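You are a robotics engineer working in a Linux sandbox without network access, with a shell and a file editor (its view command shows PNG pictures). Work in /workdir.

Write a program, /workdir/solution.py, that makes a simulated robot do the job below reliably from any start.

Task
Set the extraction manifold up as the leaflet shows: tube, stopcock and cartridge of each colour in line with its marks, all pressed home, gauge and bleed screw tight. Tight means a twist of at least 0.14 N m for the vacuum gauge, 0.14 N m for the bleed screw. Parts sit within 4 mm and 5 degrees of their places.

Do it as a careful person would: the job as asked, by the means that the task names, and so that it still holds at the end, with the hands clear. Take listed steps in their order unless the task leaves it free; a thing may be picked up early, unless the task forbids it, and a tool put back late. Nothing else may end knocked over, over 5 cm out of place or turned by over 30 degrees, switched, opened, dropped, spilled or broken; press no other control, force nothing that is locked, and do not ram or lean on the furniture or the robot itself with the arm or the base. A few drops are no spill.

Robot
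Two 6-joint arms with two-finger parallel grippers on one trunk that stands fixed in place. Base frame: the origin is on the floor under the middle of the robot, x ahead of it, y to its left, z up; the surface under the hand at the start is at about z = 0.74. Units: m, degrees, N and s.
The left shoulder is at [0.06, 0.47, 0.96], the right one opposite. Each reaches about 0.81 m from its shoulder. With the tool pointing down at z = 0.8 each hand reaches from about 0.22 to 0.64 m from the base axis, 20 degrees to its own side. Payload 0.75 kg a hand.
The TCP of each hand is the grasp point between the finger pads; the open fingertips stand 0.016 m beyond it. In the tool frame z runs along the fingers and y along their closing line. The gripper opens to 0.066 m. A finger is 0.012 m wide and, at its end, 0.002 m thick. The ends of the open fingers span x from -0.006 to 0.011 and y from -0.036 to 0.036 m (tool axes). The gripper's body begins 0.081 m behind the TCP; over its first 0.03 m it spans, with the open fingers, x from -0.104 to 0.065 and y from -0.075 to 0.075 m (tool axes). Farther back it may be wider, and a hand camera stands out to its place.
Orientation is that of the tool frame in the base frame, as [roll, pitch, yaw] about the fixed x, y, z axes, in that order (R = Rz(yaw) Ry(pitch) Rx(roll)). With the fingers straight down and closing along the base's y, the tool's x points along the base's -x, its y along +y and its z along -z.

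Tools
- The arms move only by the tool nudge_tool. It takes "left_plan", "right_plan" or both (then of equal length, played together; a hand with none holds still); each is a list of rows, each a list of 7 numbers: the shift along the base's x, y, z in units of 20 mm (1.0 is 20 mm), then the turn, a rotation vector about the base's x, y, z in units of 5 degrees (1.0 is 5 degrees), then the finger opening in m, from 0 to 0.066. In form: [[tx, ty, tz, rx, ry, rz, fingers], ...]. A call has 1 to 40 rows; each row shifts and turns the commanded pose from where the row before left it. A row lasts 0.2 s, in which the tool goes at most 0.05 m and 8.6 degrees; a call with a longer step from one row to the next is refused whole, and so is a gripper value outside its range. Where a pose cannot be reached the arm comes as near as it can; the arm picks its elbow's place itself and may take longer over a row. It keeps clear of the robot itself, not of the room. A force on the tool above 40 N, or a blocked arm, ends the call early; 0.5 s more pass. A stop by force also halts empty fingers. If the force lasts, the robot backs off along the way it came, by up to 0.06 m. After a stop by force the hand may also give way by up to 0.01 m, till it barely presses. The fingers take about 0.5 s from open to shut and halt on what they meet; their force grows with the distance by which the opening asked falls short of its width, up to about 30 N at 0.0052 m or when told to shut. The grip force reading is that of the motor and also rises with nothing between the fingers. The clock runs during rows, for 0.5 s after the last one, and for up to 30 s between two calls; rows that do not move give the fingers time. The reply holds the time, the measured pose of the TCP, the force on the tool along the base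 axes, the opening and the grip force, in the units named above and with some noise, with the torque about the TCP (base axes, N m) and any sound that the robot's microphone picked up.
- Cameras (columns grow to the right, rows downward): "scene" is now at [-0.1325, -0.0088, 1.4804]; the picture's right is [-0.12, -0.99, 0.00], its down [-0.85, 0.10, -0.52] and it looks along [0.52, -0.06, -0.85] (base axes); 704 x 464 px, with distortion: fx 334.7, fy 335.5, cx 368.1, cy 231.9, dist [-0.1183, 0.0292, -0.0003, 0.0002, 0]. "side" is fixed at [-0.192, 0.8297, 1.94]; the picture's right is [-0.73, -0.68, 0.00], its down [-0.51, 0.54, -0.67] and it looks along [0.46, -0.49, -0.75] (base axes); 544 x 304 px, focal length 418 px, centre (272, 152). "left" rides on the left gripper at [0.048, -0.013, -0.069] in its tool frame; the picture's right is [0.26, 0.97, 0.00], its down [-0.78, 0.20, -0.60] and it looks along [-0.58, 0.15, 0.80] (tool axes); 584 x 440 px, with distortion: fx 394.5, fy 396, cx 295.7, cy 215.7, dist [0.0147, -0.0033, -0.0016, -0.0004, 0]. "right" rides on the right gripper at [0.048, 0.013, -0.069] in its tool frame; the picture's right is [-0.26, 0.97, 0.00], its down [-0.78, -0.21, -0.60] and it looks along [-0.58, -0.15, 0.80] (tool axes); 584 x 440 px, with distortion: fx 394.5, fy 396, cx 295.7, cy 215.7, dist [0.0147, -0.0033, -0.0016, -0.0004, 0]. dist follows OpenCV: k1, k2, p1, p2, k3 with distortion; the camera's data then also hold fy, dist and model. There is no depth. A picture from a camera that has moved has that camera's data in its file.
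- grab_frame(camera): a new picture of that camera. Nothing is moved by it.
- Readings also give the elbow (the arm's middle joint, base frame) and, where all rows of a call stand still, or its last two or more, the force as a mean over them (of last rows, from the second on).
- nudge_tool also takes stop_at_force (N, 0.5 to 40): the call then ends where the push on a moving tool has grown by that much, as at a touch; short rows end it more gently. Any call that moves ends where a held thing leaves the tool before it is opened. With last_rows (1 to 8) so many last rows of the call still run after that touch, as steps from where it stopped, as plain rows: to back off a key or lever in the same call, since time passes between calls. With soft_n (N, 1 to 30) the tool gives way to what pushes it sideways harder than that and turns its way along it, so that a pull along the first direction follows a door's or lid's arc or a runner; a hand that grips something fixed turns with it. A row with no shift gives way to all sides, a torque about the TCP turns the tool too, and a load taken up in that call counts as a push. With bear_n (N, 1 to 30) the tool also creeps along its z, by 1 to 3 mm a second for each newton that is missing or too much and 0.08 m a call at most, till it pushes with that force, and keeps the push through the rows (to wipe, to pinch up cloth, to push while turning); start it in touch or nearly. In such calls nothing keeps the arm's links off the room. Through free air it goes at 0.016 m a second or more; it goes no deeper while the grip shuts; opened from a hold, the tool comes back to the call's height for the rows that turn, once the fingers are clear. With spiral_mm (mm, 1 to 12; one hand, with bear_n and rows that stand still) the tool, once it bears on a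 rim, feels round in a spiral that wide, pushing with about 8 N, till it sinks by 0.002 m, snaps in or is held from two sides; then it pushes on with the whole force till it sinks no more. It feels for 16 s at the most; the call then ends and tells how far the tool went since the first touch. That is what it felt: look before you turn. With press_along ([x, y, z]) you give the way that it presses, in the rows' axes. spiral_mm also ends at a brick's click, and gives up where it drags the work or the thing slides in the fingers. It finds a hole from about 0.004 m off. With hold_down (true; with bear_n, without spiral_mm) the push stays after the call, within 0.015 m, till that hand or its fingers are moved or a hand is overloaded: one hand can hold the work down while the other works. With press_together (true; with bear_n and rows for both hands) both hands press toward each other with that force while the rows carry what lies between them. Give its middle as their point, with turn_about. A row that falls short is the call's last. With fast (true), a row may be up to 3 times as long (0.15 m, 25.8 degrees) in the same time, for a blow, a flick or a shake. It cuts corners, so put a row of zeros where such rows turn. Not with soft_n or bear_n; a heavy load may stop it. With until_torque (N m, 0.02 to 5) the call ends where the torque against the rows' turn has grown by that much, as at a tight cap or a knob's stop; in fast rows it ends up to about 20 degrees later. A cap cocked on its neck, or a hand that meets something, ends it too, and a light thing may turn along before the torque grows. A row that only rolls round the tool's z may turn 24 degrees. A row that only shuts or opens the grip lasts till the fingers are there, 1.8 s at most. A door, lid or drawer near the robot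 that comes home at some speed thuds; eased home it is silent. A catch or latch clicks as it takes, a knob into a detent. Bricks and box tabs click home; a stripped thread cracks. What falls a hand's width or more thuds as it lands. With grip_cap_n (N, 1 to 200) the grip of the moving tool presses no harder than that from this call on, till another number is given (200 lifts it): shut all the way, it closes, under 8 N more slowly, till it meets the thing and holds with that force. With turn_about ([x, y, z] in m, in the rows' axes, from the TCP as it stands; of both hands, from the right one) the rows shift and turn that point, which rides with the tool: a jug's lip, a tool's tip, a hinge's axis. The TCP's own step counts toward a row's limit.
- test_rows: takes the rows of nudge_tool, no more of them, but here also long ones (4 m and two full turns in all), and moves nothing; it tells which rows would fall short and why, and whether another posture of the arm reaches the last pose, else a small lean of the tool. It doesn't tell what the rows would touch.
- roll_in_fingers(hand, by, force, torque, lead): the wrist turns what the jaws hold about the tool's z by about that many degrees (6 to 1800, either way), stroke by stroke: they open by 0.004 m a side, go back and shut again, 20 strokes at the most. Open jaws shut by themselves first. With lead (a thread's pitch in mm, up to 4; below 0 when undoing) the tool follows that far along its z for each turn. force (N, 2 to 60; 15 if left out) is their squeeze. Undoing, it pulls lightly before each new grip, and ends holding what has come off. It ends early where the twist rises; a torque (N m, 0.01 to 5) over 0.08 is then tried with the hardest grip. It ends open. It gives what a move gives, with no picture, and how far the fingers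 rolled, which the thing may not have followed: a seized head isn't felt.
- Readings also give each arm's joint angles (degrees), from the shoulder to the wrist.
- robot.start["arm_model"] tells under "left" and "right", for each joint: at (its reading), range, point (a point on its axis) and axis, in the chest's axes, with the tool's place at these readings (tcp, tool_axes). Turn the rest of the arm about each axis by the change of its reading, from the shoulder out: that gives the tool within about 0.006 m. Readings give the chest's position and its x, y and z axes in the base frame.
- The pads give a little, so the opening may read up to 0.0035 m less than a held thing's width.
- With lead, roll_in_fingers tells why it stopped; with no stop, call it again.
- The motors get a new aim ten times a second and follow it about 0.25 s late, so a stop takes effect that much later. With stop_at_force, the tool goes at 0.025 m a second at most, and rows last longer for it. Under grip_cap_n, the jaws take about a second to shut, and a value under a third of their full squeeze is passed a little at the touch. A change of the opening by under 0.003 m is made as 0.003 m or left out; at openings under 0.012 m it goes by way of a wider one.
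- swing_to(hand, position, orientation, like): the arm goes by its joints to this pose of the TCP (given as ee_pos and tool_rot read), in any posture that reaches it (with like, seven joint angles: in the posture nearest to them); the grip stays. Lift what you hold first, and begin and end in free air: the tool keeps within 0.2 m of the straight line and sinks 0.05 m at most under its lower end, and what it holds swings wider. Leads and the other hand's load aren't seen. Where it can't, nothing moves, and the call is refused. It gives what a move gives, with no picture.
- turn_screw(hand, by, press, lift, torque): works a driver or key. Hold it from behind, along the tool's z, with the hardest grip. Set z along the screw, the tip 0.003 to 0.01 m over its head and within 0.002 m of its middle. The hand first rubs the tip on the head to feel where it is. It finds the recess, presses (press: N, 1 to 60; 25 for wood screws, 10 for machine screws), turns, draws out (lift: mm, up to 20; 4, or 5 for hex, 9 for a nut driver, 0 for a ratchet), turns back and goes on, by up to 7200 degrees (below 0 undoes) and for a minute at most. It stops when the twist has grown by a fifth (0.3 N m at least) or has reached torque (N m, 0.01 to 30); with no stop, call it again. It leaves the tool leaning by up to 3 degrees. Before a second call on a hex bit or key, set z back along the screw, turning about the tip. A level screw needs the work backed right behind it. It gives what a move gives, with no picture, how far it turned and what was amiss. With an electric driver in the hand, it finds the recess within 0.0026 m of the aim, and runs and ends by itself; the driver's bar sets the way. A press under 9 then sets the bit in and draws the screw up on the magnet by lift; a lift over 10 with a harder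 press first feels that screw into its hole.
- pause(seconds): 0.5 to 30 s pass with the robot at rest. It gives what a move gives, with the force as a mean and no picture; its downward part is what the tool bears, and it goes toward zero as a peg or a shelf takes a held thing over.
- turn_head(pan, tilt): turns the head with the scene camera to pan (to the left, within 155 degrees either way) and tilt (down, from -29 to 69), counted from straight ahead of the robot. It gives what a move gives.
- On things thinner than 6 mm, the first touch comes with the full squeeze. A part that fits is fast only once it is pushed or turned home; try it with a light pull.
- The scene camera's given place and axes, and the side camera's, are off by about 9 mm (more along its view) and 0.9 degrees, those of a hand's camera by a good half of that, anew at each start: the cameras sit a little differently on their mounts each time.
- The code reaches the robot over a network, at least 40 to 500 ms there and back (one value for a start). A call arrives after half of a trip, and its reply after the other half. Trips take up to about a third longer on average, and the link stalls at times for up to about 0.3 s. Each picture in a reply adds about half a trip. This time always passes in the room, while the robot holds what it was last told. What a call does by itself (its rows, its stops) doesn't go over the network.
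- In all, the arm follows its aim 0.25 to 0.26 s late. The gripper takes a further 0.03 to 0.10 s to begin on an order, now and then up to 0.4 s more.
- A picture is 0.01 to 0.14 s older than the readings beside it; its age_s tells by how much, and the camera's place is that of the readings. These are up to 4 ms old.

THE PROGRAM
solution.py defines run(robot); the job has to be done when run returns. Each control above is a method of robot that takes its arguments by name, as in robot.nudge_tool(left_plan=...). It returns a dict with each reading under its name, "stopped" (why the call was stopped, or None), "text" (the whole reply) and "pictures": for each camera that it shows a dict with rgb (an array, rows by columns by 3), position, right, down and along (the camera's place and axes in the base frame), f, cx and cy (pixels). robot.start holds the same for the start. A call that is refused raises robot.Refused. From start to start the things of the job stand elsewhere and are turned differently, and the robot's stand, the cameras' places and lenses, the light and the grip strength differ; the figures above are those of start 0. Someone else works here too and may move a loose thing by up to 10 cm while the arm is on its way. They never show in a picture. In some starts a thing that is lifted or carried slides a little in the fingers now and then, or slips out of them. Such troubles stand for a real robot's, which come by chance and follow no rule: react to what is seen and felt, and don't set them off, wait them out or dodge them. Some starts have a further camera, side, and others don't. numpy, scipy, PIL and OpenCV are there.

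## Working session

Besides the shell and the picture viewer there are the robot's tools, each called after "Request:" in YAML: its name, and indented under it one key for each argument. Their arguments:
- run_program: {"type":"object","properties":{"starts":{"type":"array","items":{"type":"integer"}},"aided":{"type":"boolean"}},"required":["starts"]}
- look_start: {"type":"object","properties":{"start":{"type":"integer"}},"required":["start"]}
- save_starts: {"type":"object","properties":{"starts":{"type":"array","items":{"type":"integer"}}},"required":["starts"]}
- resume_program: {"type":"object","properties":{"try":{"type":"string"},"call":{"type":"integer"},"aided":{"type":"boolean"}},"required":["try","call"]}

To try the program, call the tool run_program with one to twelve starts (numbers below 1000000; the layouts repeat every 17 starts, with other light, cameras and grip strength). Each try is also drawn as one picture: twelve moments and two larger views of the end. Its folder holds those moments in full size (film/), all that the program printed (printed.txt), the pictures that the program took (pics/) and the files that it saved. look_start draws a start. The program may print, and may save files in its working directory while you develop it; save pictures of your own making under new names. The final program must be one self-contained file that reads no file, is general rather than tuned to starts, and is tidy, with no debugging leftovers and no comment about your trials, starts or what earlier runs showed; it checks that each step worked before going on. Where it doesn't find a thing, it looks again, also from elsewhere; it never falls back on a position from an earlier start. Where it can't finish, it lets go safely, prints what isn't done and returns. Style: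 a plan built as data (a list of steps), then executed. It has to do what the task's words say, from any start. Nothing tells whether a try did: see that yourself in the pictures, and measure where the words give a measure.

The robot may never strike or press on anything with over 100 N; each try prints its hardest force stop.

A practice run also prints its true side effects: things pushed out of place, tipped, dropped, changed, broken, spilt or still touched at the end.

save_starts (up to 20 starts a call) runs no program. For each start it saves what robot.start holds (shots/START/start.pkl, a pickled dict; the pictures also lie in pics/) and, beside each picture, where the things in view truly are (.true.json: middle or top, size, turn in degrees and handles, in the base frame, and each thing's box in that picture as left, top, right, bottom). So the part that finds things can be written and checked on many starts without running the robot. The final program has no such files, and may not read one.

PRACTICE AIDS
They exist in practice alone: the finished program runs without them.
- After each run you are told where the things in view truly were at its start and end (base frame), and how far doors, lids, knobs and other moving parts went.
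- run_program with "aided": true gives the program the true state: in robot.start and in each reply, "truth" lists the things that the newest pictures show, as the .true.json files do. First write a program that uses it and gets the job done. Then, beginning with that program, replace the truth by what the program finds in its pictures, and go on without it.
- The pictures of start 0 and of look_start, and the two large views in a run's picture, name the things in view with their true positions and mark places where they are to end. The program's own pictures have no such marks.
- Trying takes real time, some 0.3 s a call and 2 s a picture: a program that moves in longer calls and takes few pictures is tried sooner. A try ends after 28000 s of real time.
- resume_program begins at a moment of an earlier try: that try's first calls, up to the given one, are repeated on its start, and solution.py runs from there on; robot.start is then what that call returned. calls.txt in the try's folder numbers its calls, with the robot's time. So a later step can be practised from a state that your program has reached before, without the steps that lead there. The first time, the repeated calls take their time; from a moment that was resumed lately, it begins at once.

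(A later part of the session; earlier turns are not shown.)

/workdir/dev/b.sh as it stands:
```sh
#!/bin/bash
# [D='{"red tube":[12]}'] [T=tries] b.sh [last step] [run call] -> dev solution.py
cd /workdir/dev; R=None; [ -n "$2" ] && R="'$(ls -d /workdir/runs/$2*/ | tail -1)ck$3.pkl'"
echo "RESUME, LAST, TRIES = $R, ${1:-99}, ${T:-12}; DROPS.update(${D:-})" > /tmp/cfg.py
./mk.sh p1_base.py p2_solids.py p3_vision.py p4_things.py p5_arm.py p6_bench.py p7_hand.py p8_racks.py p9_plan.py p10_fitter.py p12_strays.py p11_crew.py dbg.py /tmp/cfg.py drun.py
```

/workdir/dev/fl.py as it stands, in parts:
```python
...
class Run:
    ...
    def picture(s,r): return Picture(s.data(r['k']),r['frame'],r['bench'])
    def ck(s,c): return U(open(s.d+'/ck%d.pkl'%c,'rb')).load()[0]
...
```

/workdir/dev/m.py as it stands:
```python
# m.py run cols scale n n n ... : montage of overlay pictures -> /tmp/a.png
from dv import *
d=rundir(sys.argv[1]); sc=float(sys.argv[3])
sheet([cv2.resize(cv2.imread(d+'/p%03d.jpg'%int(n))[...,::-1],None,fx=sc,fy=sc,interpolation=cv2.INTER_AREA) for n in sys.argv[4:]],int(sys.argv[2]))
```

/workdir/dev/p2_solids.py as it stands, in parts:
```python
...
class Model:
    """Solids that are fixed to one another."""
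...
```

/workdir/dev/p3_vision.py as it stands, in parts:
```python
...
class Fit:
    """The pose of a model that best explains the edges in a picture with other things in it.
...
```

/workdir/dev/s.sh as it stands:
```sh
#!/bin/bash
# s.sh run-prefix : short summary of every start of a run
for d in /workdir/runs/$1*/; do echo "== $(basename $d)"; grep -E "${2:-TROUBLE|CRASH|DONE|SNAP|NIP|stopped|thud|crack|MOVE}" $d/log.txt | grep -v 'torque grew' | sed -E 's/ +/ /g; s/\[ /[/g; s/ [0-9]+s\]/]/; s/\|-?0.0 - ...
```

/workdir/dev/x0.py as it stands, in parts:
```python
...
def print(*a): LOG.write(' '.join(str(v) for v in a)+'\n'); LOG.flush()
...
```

```bash
cd /workdir/dev; grep -l "def checkpoint" -r . ../runs/04*/ ../runs/036_start34 2>/dev/null | head; grep -h -B3 -A8 "def checkpoint" bak10/drun.py bak9/drun.py 2>/dev/null | head -20
```

```text
./bak8/drun.py
./bak9/drun.py
./xrun.py
./bak6/drun.py
./bak10/drun.py
../runs/040_start34/solution.py
../runs/041_start41/solution.py
../runs/042_start41/solution.py
../runs/036_start34/solution.py
    def persistent_id(self, o):
        if isinstance(o, Spy): return 'robot'
        if isinstance(o, type) and globals().get(o.__name__) is o: return o.__name__
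def checkpoint(crew):
    _P(open('ck%d.pkl' % _S['calls'], 'wb')).dump((crew, dict(_S, last={})))
    log('CK', _S['calls'], 'step', _S['step'])
def run(robot):
    robot = Spy(robot); first = 0
    if RESUME:
        class U(_pk.Unpickler):
            def persistent_load(self, p): return robot if p == 'robot' else globals()[p]
        crew, s = U(open(RESUME, 'rb')).load(); _S.update(s, grabs=0); first = s['step']
--
    def persistent_id(self, o):
        if isinstance(o, Spy): return 'robot'
        if isinstance(o, type) and globals().get(o.__name__) is o: return o.__name__
def checkpoint(crew):
    _P(open('ck%d.pkl' % _S['calls'], 'wb')).dump((crew, dict(_S, last={})))
    log('CK', _S['calls'], 'step', _S['step'])
def run(robot):
```

```bash
cd /workdir/dev; sed -n '1,/log(.CK/p' bak10/drun.py | tee -a dbg.py; ./b.sh; mkdir -p bak11; cp p*.py dbg.py drun.py bak11/; rm -rf ../runs/043*
```

```text
class _P(_pk.Pickler):
    def persistent_id(self, o):
        if isinstance(o, Spy): return 'robot'
        if isinstance(o, type) and globals().get(o.__name__) is o: return o.__name__
def checkpoint(crew):
    _P(open('ck%d.pkl' % _S['calls'], 'wb')).dump((crew, dict(_S, last={})))
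    log('CK', _S['calls'], 'step', _S['step'])
```

Request:
run_program:
  starts: [69]
  aided: true

```text
start 69: the program ran to its end; ended at 1702 s after 747 calls; force stops 0; side effects: wj cartridge purple on the floor; picture: runs/044_start69/film.png
truly, at the start (base frame, m): manifold tank middle [0.61, -0.089, 0.787], turned 119.0 degrees; tube carrier middle [0.443, 0.08, 0.782], turned -90.0 degrees; manifold lid middle [0.438, -0.398, 0.765], turned -84.0 degrees; red collection tube middle [0.55, 0.176, 0.781], turned -119.0 degrees; yellow collection tube middle [0.603, 0.273, 0.781], turned -119.0 degrees; green collection tube middle [0.532, 0.143, 0.781], turned -119.0 degrees; blue collection tube middle [0.585, 0.241, 0.781], turned -119.0 degrees; purple collection tube middle [0.567, 0.208, 0.781], turned -119.0 degrees; red stopcock middle [0.56, -0.404, 0.766], turned -77.0 degrees; red cartridge middle [0.68, 0.251, 0.781], turned -82.0 degrees; yellow stopcock middle [0.568, -0.44, 0.766], turned -77.0 degrees; yellow cartridge middle [0.696, 0.141, 0.781], turned -82.0 degrees; green stopcock middle [0.543, -0.332, 0.766], turned -77.0 degrees; green cartridge middle [0.685, 0.214, 0.781], turned -82.0 degrees; blue stopcock middle [0.577, -0.476, 0.766], turned -77.0 degrees; blue cartridge middle [0.675, 0.287, 0.781], turned -82.0 degrees
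truly, at the end (base frame, m): manifold tank middle [0.414, -0.05, 0.787], turned 92.0 degrees; tube carrier middle [0.416, -0.052, 0.788], turned -88.0 degrees; manifold lid middle [0.413, -0.057, 0.832], turned -88.0 degrees; red collection tube middle [0.414, 0.016, 0.787], turned -178.0 degrees; yellow collection tube middle [0.416, -0.018, 0.787], turned 165.0 degrees; green collection tube middle [0.415, -0.052, 0.787], turned -103.0 degrees; blue collection tube middle [0.417, -0.086, 0.787], turned -104.0 degrees; purple collection tube middle [0.418, -0.12, 0.787], turned -178.0 degrees; red stopcock middle [0.407, 0.016, 0.867], turned -88.0 degrees; red cartridge middle [0.678, 0.252, 0.781], turned -83.0 degrees; yellow stopcock middle [0.408, -0.018, 0.867], turned -87.0 degrees; yellow cartridge middle [0.692, 0.142, 0.781], turned -83.0 degrees; green stopcock middle [0.409, -0.052, 0.867], turned -88.0 degrees; green cartridge middle [0.683, 0.215, 0.781], turned -83.0 degrees; blue stopcock middle [0.41, -0.086, 0.867], turned -88.0 degrees; blue cartridge middle [0.674, 0.288, 0.781], turned -83.0 degrees
crashed in press the cartridges home
```

```bash
cd /workdir/dev; W=230 ./s.sh 044 'TROUBLE|CRASH|DONE|stopped|thud|crack|ASIDE|AT |FOUND|RESCUE|SPOT|LOCATE|TOP |MOVE|=====.*cartr'
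```

```text
== 044_start69
[37] ASIDE carrier
[50] SPOT (580.0 420.0 15.0)
[60] FOUND carrier (581.4 420.5 741.1|-0.3 -0.1 14.7) lean 0 centre [0.582 0.417 0.787]
[60] MOVE left (-100, -36, 0, 40, 5.0) (613.5 -84.0 -60.0) (533.5 -84.0 -60.0)
[72] MOVE right (0, -36, 180, 28, 1.0) (541.5 -75.2 -56.5) (441.5 44.8 -86.5)
[234] MOVE right (0, -36, 180, 28, 1.0) (440.9 36.6 -87.1) (420.9 -43.4 -87.1)
[596] ===== purple cartridge left cost 0.71 tilt 49 head -0 turns 90 30
[636] TROUBLE Trouble the purple cartridge has not stayed in its place @ insert:1896<deliver:2498<fit:2488
[747] CRASH Hopeless('the purple cartridge is nowhere on the bench') search:2572<retrieve:2579<recover:2615
```

View /workdir/runs/044_start69/film.png

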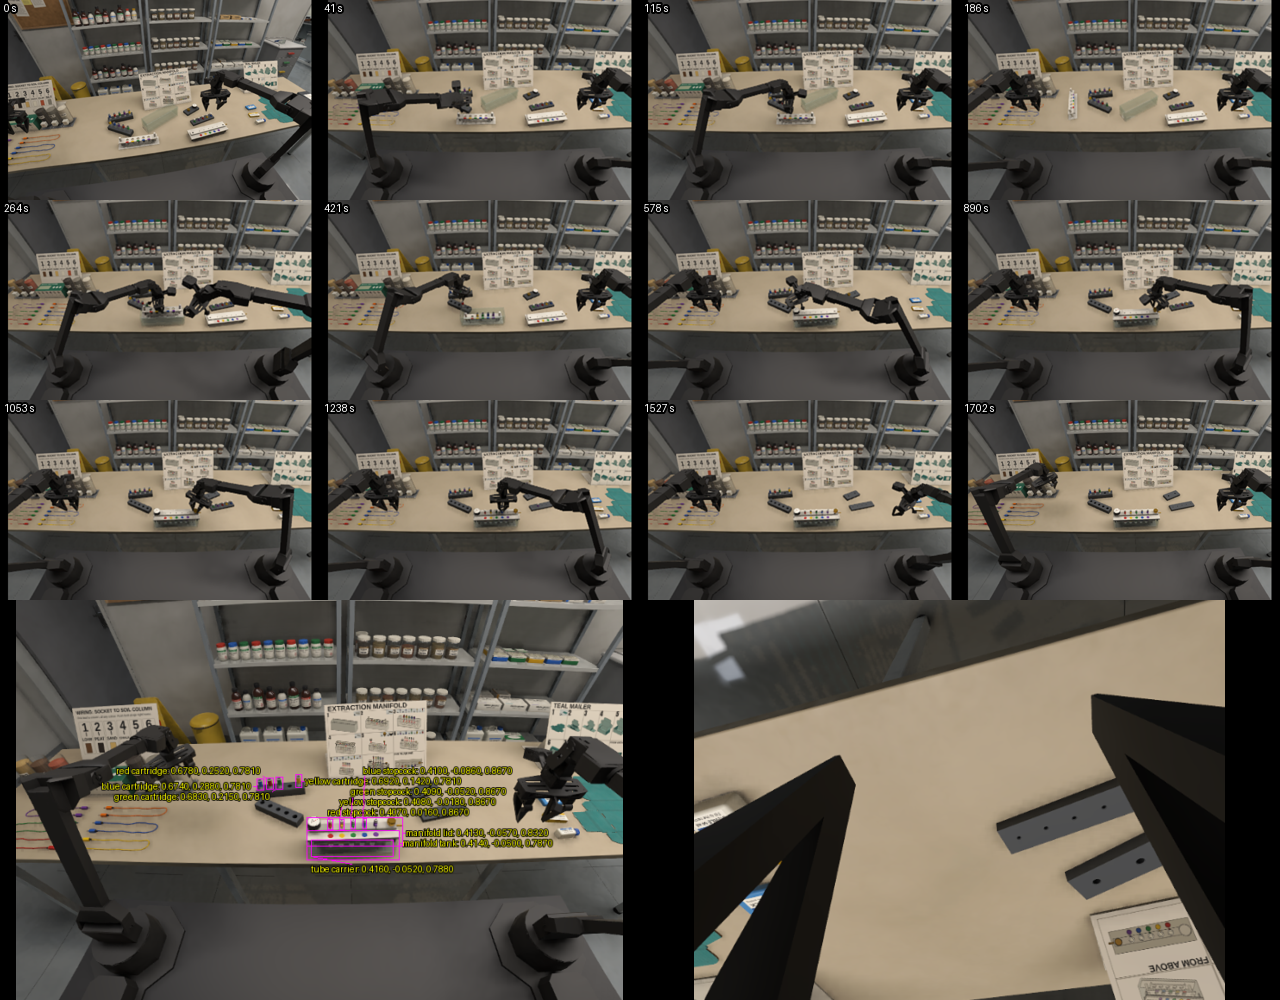

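```bash
cd /workdir/dev; cat l.sh; ./l.sh 044 '=====.*cartr' 75 | cut -c1-210
```

```text
#!/bin/bash
# l.sh run [from-regex] [n lines] [filter-out]
f=$(ls -d /workdir/runs/$1*/ | tail -1)log.txt
sed -n "/${2:-.}/,\$p" $f | grep -vE "${4:-miss|read_rack}" | head -${3:-60} | sed -E 's/ +/ /g; s/\[ /[/g; s/ [0-9]+s\]/]/' | cut -c1-${W:-210}
[596] ===== purple cartridge left cost 0.71 tilt 49 head -0 turns 90 30
[597] nudge r 25 go<travel<park<engage F [5.7 -0.2 1.9] w23.0 z1034.5
[598] nudge l 29 go<travel<approach<fetch F [2.3 -0.7 4.2] w26.4 z862.3
[599] fit p202 find<look<approach<fetch s0.87 w0.80 d0.71 n377 ch [-0.4 -0.2 1.6] [0.2 0.1 -0.1]
[600] nudge l 19 go<line_up<approach<fetch F [0.6 -0.8 3.4] w26.4 z837.5
[601] fit p203 glance<look<line_up<approach s0.81 w0.48 d0.34 n266 ch [-0. -0.3 0.3] [-0.1 0. 0.3]
[602] nudge l 6 go<line_up<approach<fetch F [-7. 4.1 4.4] w26.4 z804.2
[603] nudge l 3 go<line_up<approach<fetch F [-1.5 1.8 2.1] w26.4 z808.2
[604] nudge l 3 go<line_up<approach<fetch F [9.4 -7.2 -1.5] w26.4 z805.4
[605] fit p204 glance<look<line_up<approach s0.77 w0.55 d0.26 n331 ch [0. -0.3 0.2] [0.1 0. -0.2]
[606] nudge l 1 grip<close_on<fetch<fit F [-6.3 5.8 0.3] w14.3 z805.3
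[607] nudge l 8 go<rise<fetch<fit F [-1.2 1.2 -6. ] w14.3 z839.0
[608] fit p205 regard_load<fetch<fit s0.64 w0.32 d1.53 n91 ch [0.8 0. -1.7] [0.3 -1.2 0. ]
[608] fit p205 regard_load<fetch<fit s0.67 w0.28 d2.02 n90 ch [2.2 0.2 -2.3] [0.2 -0.5 -0.2]
[609] nudge l 27 go<travel<approach<insert F [6. -8.9 -2.5] w14.3 z982.7
[610] fit p206 regard_load<look<approach<insert s0.77 w0.40 d1.47 n95 ch [0.6 -0.1 -1.7] [0.2 -1. 0. ]
[610] fit p206 find<look<approach<insert s0.94 w0.93 d1.73 n119 ch [0.4 2.2 -0.3] [-0.1 0.2 0.5]
[611] nudge l 17 go<line_up<approach<insert F [1.1 -1.7 4. ] w14.3 z969.6
[612] fit p207 regard_load<glance<look<line_up s0.74 w0.30 d1.47 n89 ch [0.8 -0. -1.7] [0.3 -1.2 0.1]
[612] fit p207 regard_load<glance<look<line_up s0.75 w0.16 d2.05 n89 ch [2.1 0.2 -2.2] [0.1 -0.7 -0.2]
[612] fit p207 glance<look<line_up<approach s0.00 w0.00 d2.44 n0 ch [0. 0. 0.] [0. 0. 0.]
[613] nudge l 4 go<line_up<approach<insert F [-1.1 2.4 2.1] w14.3 z954.5
[614] fit p208 regard_load<glance<look<line_up s0.75 w0.29 d1.46 n90 ch [0.7 -0. -1.7] [0.2 -1.3 0. ]
[614] fit p208 regard_load<glance<look<line_up s0.77 w0.16 d1.97 n88 ch [1.9 0.2 -2.1] [0.1 -0.7 -0.2]
[614] fit p208 glance<look<line_up<approach s0.00 w0.00 d2.44 n0 ch [0. 0. 0.] [0. 0. 0.]
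[614] over (0, 0) (-0.6 0.3 11.0|-0.1 -0.2 -0.0)
[614] TRUE unseen lid purple cartridge
[615] nudge l 6 push<snap_in<insert<deliver F [-1.9 2.9 10. ] w14.3 z949.0
[616] fit p209 regard_load<glance<snap_in<insert s0.77 w0.30 d1.44 n92 ch [0.7 -0. -1.7] [0.2 -1.3 0. ]
[616] fit p209 regard_load<glance<snap_in<insert s0.77 w0.17 d1.90 n89 ch [1.9 0.2 -2.1] [0.1 -0.7 -0.2]
[616] fit p209 glance<snap_in<insert<deliver s0.33 w0.33 d2.20 n4 ch [-0.5 -0. -0.4] [-0. 0. 0.]
[616] load (0.1 2.0 5.5|0.3 -0.0 0.1) slid (0.9 0.4 -0.6|0.2 -1.0 -0.1)
[616] TRUE unseen lid purple cartridge
[617] nudge l 6 push<snap_in<insert<deliver F [0.2 -0.5 15.7] w14.3 z949.0
[617] PUSH 10 False
[618] fit p210 regard_load<glance<snap_in<insert s0.76 w0.29 d1.46 n90 ch [0.8 -0.1 -1.7] [0.2 -1.1 0.1]
[618] fit p210 regard_load<glance<snap_in<insert s0.84 w0.46 d2.02 n81 ch [2.1 0.2 -2.2] [0.1 -0.5 -0.2]
[618] fit p210 glance<snap_in<insert<deliver s0.33 w0.33 d2.10 n4 ch [-0.5 -0.1 -0.4] [-0. 0. 0.]
[618] load (0.3 1.9 5.5|0.4 0.0 -0.3) slid (0.8 0.4 -0.6|0.2 -0.9 -0.1)
[618] TRUE unseen lid purple cartridge
[619] nudge l 6 push<snap_in<insert<deliver F [1.7 -0.7 23.7] w14.3 z948.7
[619] PUSH 16 False
[620] fit p211 regard_load<glance<snap_in<insert s0.83 w0.75 d1.49 n81 ch [0.7 -0.1 -1.5] [0.3 -0.5 0. ]
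[620] fit p211 glance<snap_in<insert<deliver s0.11 w0.11 d2.14 n4 ch [-0.2 -0. -0.2] [-0. 0. 0.]
[620] load (0.7 2.2 5.4|0.5 0.2 -0.3) slid (0.1 0.5 -0.5|0.4 -0.3 -0.1)
[620] TRUE unseen lid purple cartridge
[621] nudge l 7 push<snap_in<insert<deliver F [8.3 -11.1 31.5] w14.3 z948.6
[621] PUSH 21 False
[622] fit p212 regard_load<glance<snap_in<insert s0.82 w0.82 d0.78 n91 ch [0.3 -0.1 -1.4] [0.5 0.1 0. ]
[622] fit p212 glance<snap_in<insert<deliver s0.00 w0.00 d2.41 n2 ch [-0. -0. -0.1] [-0. 0. 0.]
[622] load (0.7 2.2 5.5|0.5 0.2 -0.3) slid (-0.9 0.6 -0.3|0.5 0.3 -0.1)
[622] TRUE unseen lid purple cartridge
[623] nudge l 7 lower<tug<snap_in<insert F [-2.3 3.1 -5.6] w14.3 z959.3
[624] fit p213 regard_load<tug<snap_in<insert s0.83 w0.83 d0.77 n91 ch [0.4 -0.1 -1.4] [0.5 0.1 0. ]
[624] fit p213 tug<snap_in<insert<deliver s0.00 w0.00 d5.20 n0 ch [0. 0. 0.] [0. 0. 0.]
[624] TUG risen 10.7 lid 5.4 (2.3 1.6 10.9|0.7 -0.0 -0.3)
[625] nudge l 6 push<tug<snap_in<insert F [-3.9 5.2 8.8] w14.3 z948.9
[626] nudge l 6 push<snap_in<insert<deliver F [6.9 -10.1 37. ] w14.3 z948.2
[626] PUSH 26 False
[627] fit p214 regard_load<glance<snap_in<insert s0.83 w0.74 d0.79 n93 ch [0.3 -0.1 -1. ] [0.6 0. 0. ]
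[627] fit p214 glance<snap_in<insert<deliver s0.38 w0.38 d2.07 n3 ch [-0.2 -0.4 -0.4] [-0. 0. -0.]
[627] load (1.1 2.5 5.5|0.6 -0.2 0.0) slid (-0.8 0.8 0.1|0.6 0.2 -0.1)
[627] TRUE unseen lid purple cartridge
[628] nudge l 7 lower<tug<snap_in<insert F [-1.5 2.8 -4.7] w14.3 z956.6
[629] fit p215 regard_load<tug<snap_in<insert s0.45 w0.08 d1.81 n87 ch [0.7 -0. 0. ] [0.3 -0.4 -0. ]
[629] fit p215 regard_load<tug<snap_in<insert s0.82 w0.28 d2.23 n93 ch [3.5 0.4 3.8] [0.7 -0.4 -0.3]
[629] SLIDE tug<snap_in<insert<deliver (3.2 0.5 4.8|0.1 -0.4 -0.4) s0.82
[629] fit p215 tug<snap_in<insert<deliver s0.00 w0.00 d5.20 n0 ch [0. 0. 0.] [0. 0. 0.]
[629] TUG risen 8.4 lid 4.2 (6.1 2.2 14.5|1.0 -0.6 -0.4)
[630] nudge l 6 push<tug<snap_in<insert F [1.9 -2.4 10.5] w14.3 z942.8
[631] nudge l 2 ease<snap_in<insert<deliver F [4.6 -8.3 1.3] w14.3 z943.5
[631] TRUE unseen lid purple cartridge
[632] nudge l 1 grip<let_go<insert<deliver F [1.8 -2.7 0.2] w26.2 z943.5
[633] nudge l 5 go<rise<let_go<insert F [0.4 0.2 -5.7] w26.2 z960.7
[634] fit p216 glance<check_part<insert<deliver s0.00 w0.00 d2.44 n0 ch [0. 0. 0.] [0. 0. 0.]
```

```bash
cd /workdir/dev; python m.py 044 3 0.8 206 207 208 209 214 215; cat t56.py | head -30
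```

```text
import re,sys,glob,numpy as np
for d in sorted(sum([glob.glob('/workdir/runs/%s*/log.txt'%a) for a in sys.argv[1:]],[])):
    print(d.split('/')[-2]); row=None
    for l in open(d):
        m=re.search(r'===== (\w+ (?:stopcock|cartridge)) (\w)\w+ cost (\S+) tilt (\d+)',l)
        if '=====' in l or 'DONE' in l:
            if row: print(' ',row[0],' '.join(row[1]),'| end',row[2])
            row=['%-16s %s t%s'%(m[1],m[2],m[4]),[],''] if m else None; continue
        if not row: continue
        m=re.search(r'\] load \((\S+) (\S+) (\S+)\|(\S+) (\S+) ',l)
        if m: z=float(m[3]); row[1].append('(%s,%s)%s'%(m[1],m[2],m[3])); fresh=True
        m=re.search(r'TRUE .* in lid \[\s*(\S+)\s+(\S+)\s+(\S+)\s*\] yaw (\S+) tilts (\S+) (\S+)',l)
        if m:
            if row[1] and row[1][-1][0]=='(' and '/' not in row[1][-1]: row[1][-1]+='/%d'%(float(m[3])-(127 if 'stopcock' in row[0] else 174))
            row[2]='tilt %s'%m[6]+(' yaw %s'%m[4] if 'stopcock' in row[0] else '')
        m=re.search(r'PUSH (\d+) (\w)',l)
        if m: row[1].append('P'+m[1]+('!' if m[2]=='T' else ''))
        if 'TUG risen' in l: row[1].append('TUG')
        if 'TOP ' in l: row[1].append('TOP')
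    if row: print(' ',row[0],' '.join(row[1]),'| end',row[2])
```

View /tmp/a.png

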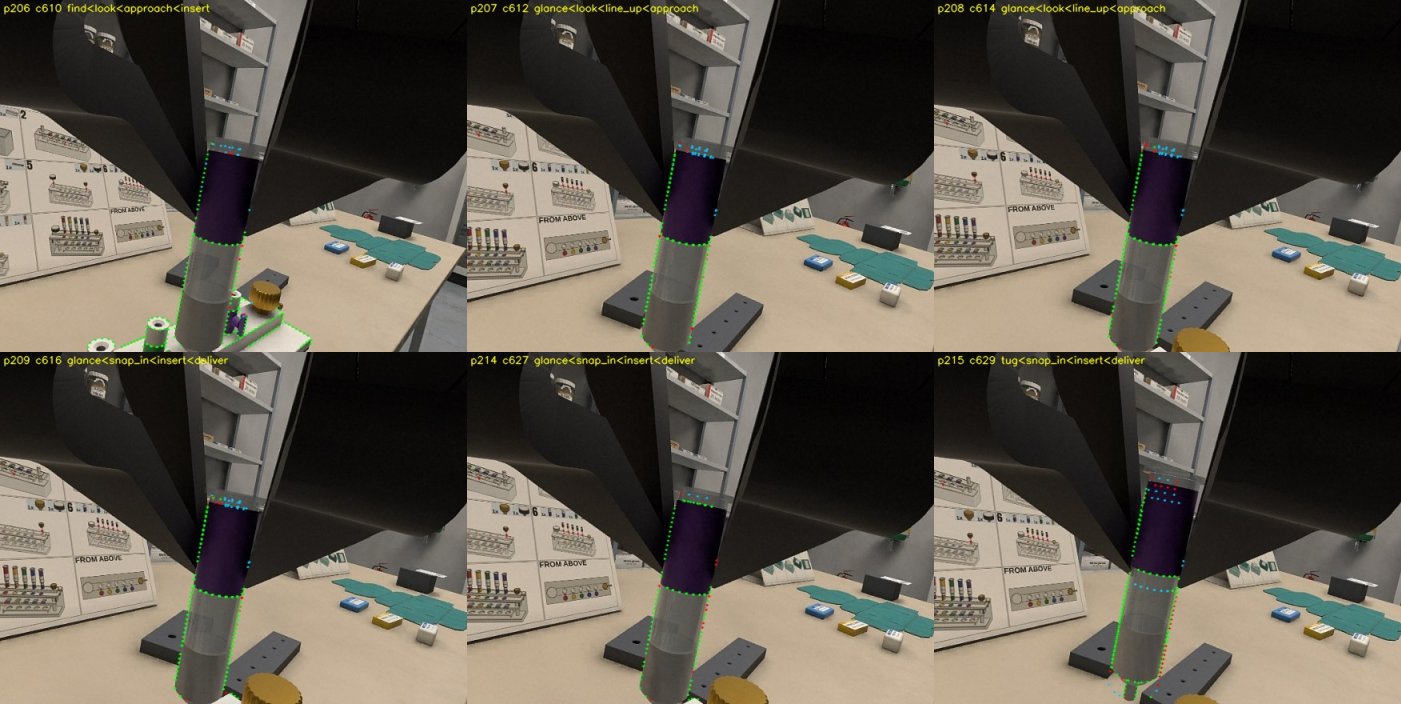

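```bash
cd /workdir/dev; python t56.py 036 044 | grep -E "cartr|start" | cut -c1-200; python - <<'E'
from fl import *
c=Run('036_start41').ck(266); print(np.degrees(c.hands[0].linkage.limits).round(), c.hands[0].linkage.upper,c.hands[0].linkage.fore,c.hands[0].linkage.hand)
E
```

```text
036_start34
  purple cartridge l t35 (0.7,0.2)5.5 P10 (0.4,0.4)4.8 P16! | end 
  blue cartridge   l t28 (-0.2,0.4)5.7/6 P10 (-0.3,0.4)4.2/4 P16! | end tilt 2
  green cartridge  l t35 (1.4,-1.1)7.5/8 TUG (-1.6,0.2)5.3/6 P10 (-1.5,0.7)3.9/5 P16! | end tilt 0
  yellow cartridge l t35 (0.5,0.2)4.5/6 P10 (0.7,0.4)2.9/5 P16 (0.2,0.3)2.1/4 P21! | end tilt 0
  red cartridge    l t28 (0.7,0.4)3.4/6 P10 (1.5,0.6)1.6/4 P16 (1.6,0.6)1.0/4 P21! | end tilt 0
036_start35
  purple cartridge l t42 (1.0,0.1)4.9 P10 (1.5,0.1)2.8 P16! | end 
  blue cartridge   l t35 (-0.8,0.2)4.7/6 P10 (-0.8,0.3)3.4/5 P16! | end tilt 0
  green cartridge  l t35 (0.6,0.6)4.3/6 P10 (-0.1,0.5)2.6/4 P16! | end tilt 1
  yellow cartridge l t49 (0.9,0.3)5.0/6 P10 (0.7,0.4)4.0/5 P16 (0.8,0.4)2.9/4 P21! | end tilt 1
  red cartridge    l t28 (-0.6,0.2)4.3/6 P10 (0.0,0.4)2.0/4 P16! | end tilt 0
036_start37
036_start39
  purple cartridge l t35 (0.6,0.2)5.4 P10 (0.5,0.2)3.7 P16 (0.3,0.3)1.4 P21! | end 
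  blue cartridge   l t28 (-0.5,0.2)5.9/6 P10 (-0.8,0.0)5.3/5 P16! | end tilt 0
  green cartridge  l t28 (-1.3,0.0)6.5/6 P10 (-1.3,-0.1)5.3/5 P16 (-0.6,0.2)4.1/4 P21! | end tilt 1
  yellow cartridge l t28 (-0.8,0.4)4.8/5 P10 (-0.8,0.4)4.0/4 P16! | end tilt 1
  red cartridge    l t20 (-0.4,0.4)5.1/5 P10 (-0.6,0.3)4.9/4 P16! | end tilt 1
036_start40
036_start41
  purple cartridge l t28 (-0.1,-0.1)4.1 P10 (1.1,0.6)3.0 P16 (0.7,0.6)3.0 P21! | end 
  blue cartridge   l t20 (-0.8,0.2)5.8/6 P10 (-0.6,0.3)4.2/5 P16 (-0.5,0.4)3.8/4 P21! | end tilt 1
  green cartridge  l t20 (-0.1,0.6)4.4/5 P10 (-0.1,0.6)4.2/5 P16 (-0.6,0.6)0.1/1 P21 (0.0,0.5)-1.1/0 P26 (-0.8,0.4)-0.9/0 TOP TOP TOP | end tilt 0
  yellow cartridge l t28 (1.0,0.6)3.9/6 P10 (0.8,0.7)2.6/5 P16! | end tilt 1
  red cartridge    l t10 (-0.7,-0.2)5.0/6 P10 (-0.9,-0.3)3.4/4 P16! | end tilt 0
036_start42
  purple cartridge l t35 (1.0,-0.1)4.2 P10 (1.1,-0.1)2.8 P16 (0.8,0.1)2.0 P21! | end 
  blue cartridge   l t28 (0.5,0.4)4.7/6 P10 (0.2,0.4)3.6/5 P16! | end tilt 1
  green cartridge  l t28 (0.5,0.6)3.6/6 P10 (0.6,0.6)3.0/5 P16! | end tilt 0
  yellow cartridge l t35 (0.8,0.2)3.6/6 P10 (0.4,0.2)2.4/5 P16! | end tilt 1
  red cartridge    l t20 (-0.2,0.4)5.2/6 P10 (-0.2,0.4)3.2/4 P16! | end tilt 0
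036_start43
036_start45
036_start46
  purple cartridge l t28  | end 
  purple cartridge l t20  | end 
  purple cartridge l t28  | end 
  purple cartridge l t35  | end 
  purple cartridge l t20  | end 
  purple cartridge l t28 (0.1,0.2)5.5 P10 (0.6,0.5)5.5 P16 (0.2,0.7)5.4 P21 (-0.0,0.7)4.9 P26 (-0.6,-0.2)1.8 TOP TOP TOP | end 
  purple cartridge l t35  | end 
036_start47
036_start49
  purple cartridge l t28 (-1.9,-0.0)6.0 P10 (-1.5,-0.2)4.9 P16! | end 
  blue cartridge   l t20 (1.3,0.0)9.0/8 TUG (-1.4,0.0)6.4/6 P10 (-0.9,0.0)5.6/5 P16! | end tilt 2
  green cartridge  l t20 (-0.1,0.1)3.7/4 P10 (-0.3,0.0)3.8/4 P16! | end tilt 1
  yellow cartridge l t28 (0.7,-0.3)8.4/8 TUG (-2.5,-0.7)6.5/6 P10 (-1.3,-0.2)2.9/3 P16! | end tilt 2
  red cartridge    l t0 (-0.1,-0.1)5.8/4 P10 (-0.0,-0.1)5.2/4 P16! | end tilt 1
044_start69
  purple cartridge l t49 (0.1,2.0)5.5 P10 (0.3,1.9)5.5 P16 (0.7,2.2)5.4 P21 (0.7,2.2)5.5 TUG P26 (1.1,2.5)5.5 TUG | end 
[[-175.  175.]
 [-104.   70.]
 [   2.  178.]
 [-175.  175.]
 [-105.  126.]
 [-175.  175.]] 0.3058843899253441 0.30003414805651707 0.199718076297565
```

```bash
cd /workdir/dev; sed -n '/^class Matches/,$p' p3_vision.py | sed -n '1,135p'
```

```text
class Matches:
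    """The edges of a model that should show in a picture, and where they are found in it."""

    def __init__(self, picture, model, frame, others, search):
        self.picture = picture
        points, tangents, trust, glass = model.edges(apply(inverse(frame), picture.eye))
        placed = apply(frame, points)
        pixels = picture.project(placed)
        along = picture.project(placed + tangents @ frame[:3, :3].T * MM) - pixels
        scale = np.linalg.norm(along, axis=1)
        stride = np.ceil(4.0 / (scale * EDGE_SPACING / MM + 1e-6)).clip(1, 99).astype(int)
        index = np.flatnonzero(picture.shows(pixels, 5) & (np.arange(len(points)) % stride == 0))
        self.count = 0
        if len(index):
            index, sides = self._showing(index, placed, pixels, unit(along), glass, [(model, frame)] + others)
            self.count = len(index)
        self.index, self.points, self.trust = index, points[index], trust[index]
        self.normals = unit(along[index]) @ np.array([[0.0, 1.0], [-1.0, 0.0]])
        self.pixels = pixels[index]
        self.shifts = self.steps = np.zeros((0, 2 * search + 1))
        if self.count:
            self.shifts, self.steps = self._search(sides, glass[index], search)

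    def _showing(self, index, placed, pixels, along, glass, scene):
        """Keeps the edge points that are in sight and have a clear, lone step of colour."""
        picture = self.picture
        away = placed[index] - picture.eye
        reach = np.linalg.norm(away, axis=1)
        index = index[trace(scene, picture.eye, away / reach[:, None], reach)[1] > 0.4]
        if not len(index):
            return index, None
        normals = along[index] @ np.array([[0.0, 1.0], [-1.0, 0.0]])
        probes = pixels[index, None] + np.array([-2.2, -0.5, 0.5, 2.2])[:, None] * normals[:, None]
        sides = tones(trace(scene, picture.eye, picture.rays(probes))).reshape(-1, 4, 3)
        weights = np.array([1.0, 4.0, 3.0])
        step = np.linalg.norm((sides[:, 2] - sides[:, 1]) * weights, axis=1)
        clutter = sum(np.linalg.norm((sides[:, a] - sides[:, b]) * weights, axis=1) for a, b in ((0, 1), (2, 3)))
        keep = (step > np.where(glass[index], 0.08, 0.12)) & (clutter < 0.4 * step)
        return index[keep], sides[keep, 1:3]

    def _search(self, sides, glass, search):
        """The steps of colour along each normal: where they lie, and how like the expected one they are."""
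        offsets = np.arange(-search - 4, search + 5)
        along = self.normals @ np.array([[0.0, 1.0], [-1.0, 0.0]])
        line = self.pixels[:, None] + offsets[:, None] * self.normals[:, None]
        spread = np.where(glass, 2.0, 1.0)[:, None, None] * along[:, None]
        profile = np.mean([self.picture.sample(line + k * spread) for k in (-1.5, -0.5, 0.5, 1.5)], 0)
        profile = cv2.sepFilter2D(profile, -1, np.array([0.25, 0.5, 0.25]), np.ones(1))
        shades, expected = tones(profile), sides[:, 1] - sides[:, 0]
        tint = cv2.sepFilter2D(shades[..., 1], -1, np.array([-1.0, -1.0, 0, 1.0, 1.0]), np.ones(1))
        strength = np.where(glass[:, None], (tint * np.sign(expected[:, 1:2]))[:, 1:-1],
                            np.linalg.norm(profile[:, 2:] - profile[:, :-2], axis=2))[:, 2:-2]
        before, peak, after = strength[:, :-2], strength[:, 1:-1], strength[:, 2:]
        left, right = shades[:, 2:-6], shades[:, 6:-2]
        size = np.linalg.norm(expected[:, 1:], axis=1, keepdims=True)
        grain = 0.02 * (np.exp(-sides[..., 0].min(1, keepdims=True)) - 0.8)
        slack = np.column_stack([0.22 + 0.4 * np.abs(expected[:, 0]),
                                 0.02 + 0.4 * size + grain, 0.03 + 0.4 * size + grain])
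        cost = (((right - left - 0.85 * expected[:, None]) / slack[:, None]) ** 2).sum(2)
        for seen, side in ((left, sides[:, 0]), (right, sides[:, 1])):
            vivid = np.linalg.norm(side[:, 1:], axis=1, keepdims=True)
            slack = np.array([0.6, 0.05, 0.07]) + np.array([0, 0.45, 0.45]) * (vivid + 0.3 * size + 2 * grain)
            cost += np.minimum((((seen - side[:, None]) / slack[:, None]) ** 2).sum(2), 5)
        faint = np.where(glass, 0.03, 0.05)[:, None]
        quality = np.exp(-cost / 6) * np.maximum(peak, 0) ** 2 / (peak ** 2 + faint ** 2)
        quality *= (peak >= before) & (peak > after)
        within = (0.5 * (after - before) / np.maximum(2 * peak - before - after, 1e-6)).clip(-0.5, 0.5)
        return offsets[4:-4] + within, quality

    def predict(self, frame):
        """How many pixels each edge shifts along its normal if the model stands at frame."""
        return ((self.picture.project(apply(frame, self.points)) - self.pixels) * self.normals).sum(1)


class Fit:
    """The pose of a model that best explains the edges in a picture with other things in it.

    The pose may leave the guess by about slack = (mm along x, y, z, degrees about x, y, z), about the
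    pivot and in the room's axes or in given ones of the model. Edges are searched for within fewer and
    fewer pixels.
    """

    def __init__(self, picture, model, others, guess, slack, pivot=(0, 0, 0), searches=(24, 8, 4), axes=None):
        self.guess, self.pivot = guess, np.asarray(pivot, float)
        axes = guess[:3, :3].T if axes is None else axes
        root = np.kron(np.eye(2), axes) / np.r_[np.array(slack[:3]) * MM, np.radians(slack[3:])]
        self.stiffness = root @ root.T
        self.change = np.zeros(6)
        for search in searches:
            self.matches = Matches(picture, model, self.frame, others, search)
            if search > 6 and self.matches.steps.any():
                self._vote(search)
            for tolerance in np.geomspace(1.0 + search / 6, 0.7 + search / 16, 4):
                self._improve(tolerance)
        self._judge()

    def moved(self, change):
        rotation = turn(change[3:])
        return self.guess @ pose(self.pivot + change[:3] - rotation @ self.pivot, rotation)

    @property
    def frame(self):
        return self.moved(self.change)

    def _linearise(self):
        shifts = self.matches.predict(self.frame)
        moved = [self.matches.predict(self.moved(self.change + 1e-6 * axis)) for axis in np.eye(6)]
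        return shifts, (np.column_stack(moved) - shifts[:, None]) / 1e-6

    def _nearest(self, shifts, tolerance):
        """For each edge, how far the likeliest step lies from it, and how good that step is."""
        errors = shifts[:, None] - self.matches.shifts
        best = np.argmax(self.matches.steps / (1 + (errors / (2 * tolerance)) ** 2), 1)[:, None]
        return np.take_along_axis(errors, best, 1)[:, 0], np.take_along_axis(self.matches.steps, best, 1)[:, 0]

    def _vote(self, search):
        """Draws poses from handfuls of steps and takes the one that the most telling edges agree with."""
        slopes, steps, trust = self._linearise()[1], self.matches.steps, self.matches.trust
        spread = np.linalg.inv(slopes.T @ (slopes * trust[:, None]) / 4 + self.stiffness)
        say = np.sqrt(((slopes @ spread) * slopes).sum(1)) * trust
        chances = (steps ** 2 * say[:, None]).ravel()
        drawn = np.random.default_rng(0).choice(chances.size, (1500, 8), p=chances / chances.sum())
        chosen, shifts = slopes[drawn // steps.shape[1]], self.matches.shifts.ravel()[drawn][..., None]
        across = chosen.transpose(0, 2, 1) / 2
        changes = np.linalg.solve(across @ chosen + self.stiffness,
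                                  across @ shifts - (self.stiffness @ self.change)[:, None])[..., 0]
        changes[0] = 0
        width = 0.8 + search / 16
        near = cv2.GaussianBlur(steps, (0, 0), width, sigmaY=0.01, borderType=cv2.BORDER_CONSTANT) * 2.5 * width
        near = np.pad(np.minimum(near, steps.max(1, keepdims=True)), ((0, 0), (1, 1)))
        columns = np.rint(changes @ slopes.T).astype(int).clip(-search - 1, search + 1) + search + 1
        strain = (((self.change + changes) @ self.stiffness) * (self.change + changes)).sum(1)
        self.change = self.change + changes[np.argmax(near[np.arange(len(say)), columns] @ say / say.sum() - 0.004 * strain)]

    def _improve(self, tolerance):
```

```bash
cd /workdir/dev; cat > t75.py <<'E'
from fl import *
for run in sys.argv[1:]:
    R=Run(run); print(run)
    for r in R.fits:
        if r['n']>0 and re.match('glance|tug|find',r['who']) and any(isinstance(s,Cylinder) and s.look=='white' and s.shape[3]>0.06 for s in r['model'].solids) and sum(isinstance(s,Cylinder) and s.look=='white' and s.shape[3]>0.06 for s in r['model'].solids)>=5:
            p=R.picture(r); out=[]
            import copy
            for w in (0,0.15,0.4):
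                S=[]
                for s in r['model'].solids:
                    s=copy.copy(s)
                    if isinstance(s,Cylinder) and not s.trust and s.shape[3]>0.055 and not (s.look=='brass' and s.shape[2]<0.01): s.trust=w*(0.5 if s.look=='clear' else 1)
                    S.append(s)
                f=Fit(p,Model(S),r['others'],r['guess'],*r['a'],**r['kw']); out.append('n%3d s%.2f w%.2f d%.1f %s'%(f.matches.count,f.support,f.weakest,f.doubt*1e3,(f.change[:3]*1e3).round(1)))
            if int(out[0][1:4])<130: print(r['n'],r['who'][:14],' | '.join(out))
E
python t75.py 044 036_start35 | cut -c1-200 | head -70
```

```text
044
206 find<look<appr n119 s0.94 w0.93 d1.7 [ 0.4  2.2 -0.3] | n129 s0.93 w0.92 d1.7 [ 0.4  2.2 -0.3] | n129 s0.93 w0.91 d1.7 [ 0.4  2.2 -0.3]
207 glance<look<li n  0 s0.00 w0.00 d2.4 [0. 0. 0.] | n  0 s0.00 w0.00 d2.4 [0. 0. 0.] | n  0 s0.00 w0.00 d2.4 [0. 0. 0.]
208 glance<look<li n  0 s0.00 w0.00 d2.4 [0. 0. 0.] | n  7 s0.15 w0.15 d2.2 [ 0.1 -0.1  0. ] | n  8 s0.43 w0.43 d1.8 [ 0.2 -0.4  0. ]
209 glance<snap_in n  4 s0.33 w0.33 d2.2 [-0.5 -0.  -0.4] | n 13 s0.39 w0.39 d2.0 [-0.5 -0.2 -0.5] | n 13 s0.60 w0.60 d1.7 [-0.4 -0.5 -0.6]
210 glance<snap_in n  4 s0.33 w0.33 d2.1 [-0.5 -0.1 -0.4] | n 13 s0.52 w0.52 d1.8 [-0.4 -0.3 -0.5] | n 14 s0.63 w0.63 d1.6 [-0.4 -0.5 -0.6]
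211 glance<snap_in n  4 s0.11 w0.11 d2.1 [-0.2 -0.  -0.2] | n 12 s0.33 w0.33 d2.0 [-0.3 -0.2 -0.3] | n 12 s0.48 w0.48 d1.7 [-0.4 -0.4 -0.6]
212 glance<snap_in n  2 s0.00 w0.00 d2.4 [-0.  -0.  -0.1] | n 10 s0.07 w0.07 d2.1 [ 0.  -0.1 -0.1] | n 10 s0.33 w0.33 d1.9 [-0.3 -0.2 -0.4]
213 tug<snap_in<in n  0 s0.00 w0.00 d5.2 [0. 0. 0.] | n  6 s0.00 w0.00 d5.0 [0. 0. 0.] | n  6 s0.00 w0.00 d4.7 [0.  0.  0.1]
214 glance<snap_in n  3 s0.38 w0.38 d2.1 [-0.2 -0.4 -0.4] | n  9 s0.38 w0.38 d1.9 [-0.3 -0.2 -0.4] | n  9 s0.49 w0.49 d1.7 [-0.4 -0.2 -0.5]
215 tug<snap_in<in n  0 s0.00 w0.00 d5.2 [0. 0. 0.] | n  7 s0.02 w0.02 d4.5 [-0.  -0.  -0.1] | n  6 s0.05 w0.05 d2.9 [-0.   0.  -0.1]
216 glance<check_p n  0 s0.00 w0.00 d2.4 [0. 0. 0.] | n  1 s0.00 w0.00 d2.4 [-0. -0. -0.] | n  1 s0.00 w0.00 d2.4 [-0. -0. -0.]
217 glance<check_p n107 s0.92 w0.92 d1.2 [ 0.1  0.  -0.1] | n119 s0.92 w0.92 d1.2 [ 0.1  0.  -0.1] | n119 s0.91 w0.91 d1.2 [ 0.1  0.  -0.1]
036_start35
231 glance<look<li n  4 s0.44 w0.44 d1.8 [-0.  -0.6 -0.3] | n  4 s0.44 w0.44 d1.8 [-0.  -0.6 -0.3] | n  4 s0.44 w0.44 d1.8 [-0.  -0.6 -0.3]
232 glance<look<li n 15 s0.70 w0.70 d1.5 [ 0.1 -0.7 -0.2] | n 15 s0.70 w0.70 d1.5 [ 0.1 -0.7 -0.2] | n 15 s0.70 w0.70 d1.5 [ 0.1 -0.7 -0.2]
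233 glance<look<li n 14 s0.68 w0.68 d1.5 [ 0.  -0.1  0. ] | n 14 s0.68 w0.68 d1.5 [ 0.  -0.1  0. ] | n 14 s0.68 w0.68 d1.5 [ 0.  -0.1  0. ]
234 glance<snap_in n 15 s0.75 w0.75 d1.5 [-0.2 -0.1 -0.1] | n 15 s0.75 w0.75 d1.5 [-0.2 -0.1 -0.1] | n 15 s0.75 w0.75 d1.5 [-0.2 -0.1 -0.1]
235 glance<snap_in n 14 s0.68 w0.68 d1.5 [-0.2  0.   0. ] | n 14 s0.68 w0.68 d1.5 [-0.2  0.   0. ] | n 14 s0.68 w0.68 d1.5 [-0.2  0.   0. ]
236 glance<check_p n 12 s0.71 w0.71 d1.5 [-0.1 -0.4 -0.2] | n 12 s0.71 w0.71 d1.5 [-0.1 -0.4 -0.2] | n 12 s0.71 w0.71 d1.5 [-0.1 -0.4 -0.2]
242 glance<look<li n 62 s0.72 w0.60 d1.4 [ 0.3 -0.7 -0.4] | n 99 s0.71 w0.58 d1.4 [ 0.3 -0.7 -0.4] | n 99 s0.71 w0.56 d1.3 [ 0.4 -0.7 -0.4]
243 glance<look<li n 86 s0.77 w0.71 d1.3 [ 0.5  0.1 -0.3] | n118 s0.78 w0.69 d1.3 [ 0.5  0.1 -0.3] | n118 s0.77 w0.66 d1.2 [ 0.5  0.1 -0.3]
244 glance<snap_in n109 s0.84 w0.84 d1.1 [ 0.4  0.2 -0.1] | n130 s0.84 w0.84 d1.1 [ 0.4  0.2 -0.1] | n130 s0.84 w0.83 d1.1 [ 0.4  0.2 -0. ]
245 glance<snap_in n112 s0.81 w0.78 d1.1 [ 0.2  0.4 -0.5] | n130 s0.81 w0.78 d1.1 [ 0.2  0.4 -0.5] | n130 s0.81 w0.78 d1.1 [ 0.2  0.4 -0.5]
246 glance<check_p n 50 s0.55 w0.49 d1.5 [-0.5 -0.7 -0.7] | n 97 s0.56 w0.49 d1.4 [-0.5 -0.7 -0.7] | n 98 s0.56 w0.44 d1.4 [-0.6 -0.7 -0.7]
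252 glance<look<li n 93 s0.82 w0.74 d1.3 [ 0.9 -0.5 -0.1] | n145 s0.81 w0.70 d1.3 [ 0.9 -0.5 -0.1] | n145 s0.80 w0.64 d1.3 [ 0.9 -0.5 -0.2]
256 glance<check_p n105 s0.71 w0.56 d1.3 [-1.1  0.1 -1. ] | n170 s0.69 w0.54 d1.3 [-1.2  0.1 -1. ] | n170 s0.70 w0.52 d1.2 [-1.3  0.2 -1. ]
262 glance<look<li n 72 s0.78 w0.75 d1.6 [-0.  -0.7 -0.5] | n128 s0.76 w0.67 d1.6 [-0.1 -0.7 -0.5] | n127 s0.72 w0.55 d1.6 [-0.1 -0.6 -0.5]
263 glance<look<li n 94 s0.82 w0.79 d1.5 [ 0.2 -0.4 -0.2] | n148 s0.81 w0.72 d1.5 [ 0.2 -0.4 -0.2] | n147 s0.78 w0.61 d1.5 [ 0.2 -0.3 -0.2]
264 glance<snap_in n103 s0.82 w0.67 d1.5 [ 0.1  0.5 -0. ] | n146 s0.81 w0.63 d1.5 [ 0.1  0.5 -0. ] | n146 s0.81 w0.63 d1.4 [ 0.   0.5 -0. ]
265 glance<snap_in n113 s0.82 w0.75 d1.4 [-0.2 -0.  -0.5] | n153 s0.82 w0.71 d1.4 [-0.2 -0.  -0.5] | n153 s0.81 w0.65 d1.4 [-0.2 -0.  -0.5]
266 glance<snap_in n115 s0.83 w0.73 d1.4 [0.1 0.1 0.2] | n149 s0.83 w0.71 d1.4 [0.1 0.1 0.2] | n150 s0.82 w0.68 d1.4 [0.1 0.1 0.2]
267 glance<check_p n 77 s0.81 w0.81 d1.6 [-0.  -0.4 -0.4] | n169 s0.77 w0.62 d1.6 [-0.1 -0.4 -0.4] | n169 s0.71 w0.46 d1.5 [-0.2 -0.3 -0.4]
```

```bash
cd /workdir/dev; python t56.py 036 044 | grep -E "stopc" | sed -E 's/\([-0-9.]+,[-0-9.]+\)//g; s/ +/ /g; s/ stopcock//; s/\| end.*//' | cut -c1-150
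```

```text
 red r t20 10.2/8 TUG 8.9/7 TUG 10.3/8 TUG 9.6/7 TUG 10.3/8 TUG 10.6/8 TUG 3.8/1 P10 3.4/1 P16! 
 yellow r t10 7.4/6 TUG 8.0/6 TUG 9.4/8 TUG 8.1/6 TUG 9.6/8 TUG 9.7/8 TUG 3.0/1 P10 2.9/1 P16! 
 green r t10 0.8/1 P10 0.6/1 P16 0.5/1 P21! 
 blue r t0 1.2/2 P10 0.4/1 P16! 
 purple r t0 1.3 P10 -0.0 P16! 
 red r t28 2.4/1 P10 2.1/1 P16! 
 yellow r t20 1.1/1 P10 1.0/1 P16! 
 green r t10 0.9/1 P10 0.9/1 P16! 
 blue r t10 0.3/1 P10 -0.2/1 P16! 
 purple r t0 1.1 P10 0.9 P16 -0.0 P21 -1.8 P26 0.3 TOP TOP TOP 
 red r t20 1.9/1 P10 1.8/1 P16 1.7/1 P21! 
 yellow r t20 0.6/1 P10 0.7/1 P16 0.6/1 P21! 
 green r t20 
 green r t10 
 green r t10 
 green r t20 
 green r t20 
 green r t10 
 green r t20 
 green r t20 
 red r t28 1.7/1 P10 1.4/1 P16! 
 yellow r t20 1.3/1 P10 1.1/1 P16! 
 green r t20 1.8/1 P10 1.7/1 P16! 
 blue r t10 0.8/1 P10 0.7/1 P16! 
 purple r t10 1.3 P10 1.0 P16! 
 red r t20 9.4/7 TUG 3.6/1 P10 3.2/1 P16! 
 yellow r t10 2.2/1 P10 2.2/1 P16! 
 green r t10 0.8/1 P10 0.7/1 P16 0.6/1 P21! 
 blue r t0 0.5/1 P10 0.4/1 P16! 
 purple r t0 1.1 P10! 
 red r t20 2.0/1 P10 1.9/1 P16! 
 yellow r t10 1.4/1 P10 1.2/1 P16! 
 green r t10 1.3/1 P10 0.9/1 P16! 
 blue r t0 0.9/1 P10! 
 purple r t0 1.0 P10 0.9 P16! 
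 red r t20 7.8/6 TUG 8.3/7 TUG 9.5/8 TUG 8.8/7 TUG 9.8/8 TUG 9.8/8 TUG 3.1/1 P10 3.0/1 P16! 
 yellow r t10 6.5/6 P10 1.3/1 P16! 
 green r t0 0.6/1 P10 0.5/1 P16! 
 blue r t0 0.5/1 P10 0.2/1 P16! 
 purple r t0 1.4 P10! 
 red r t20 1.8/1 P10 1.5/1 P16! 
 yellow r t10 2.2/1 P10 2.3/1 P16 2.4/1 P21! 
 green r t10 0.6/1 P10 0.4/1 P16! 
 blue r t10 0.9/1 P10 0.7/1 P16! 
 purple r t10 1.0 P10 1.0 P16! 
 red r t20 2.1/1 P10 2.0/1 P16! 
 yellow r t20 0.9/1 P10 0.8/1 P16! 
 green r t10 0.7/1 P10 0.7/1 P16! 
 blue r t0 0.4/1 P10 0.1/1 P16! 
 purple r t0 1.0 P10! 
```

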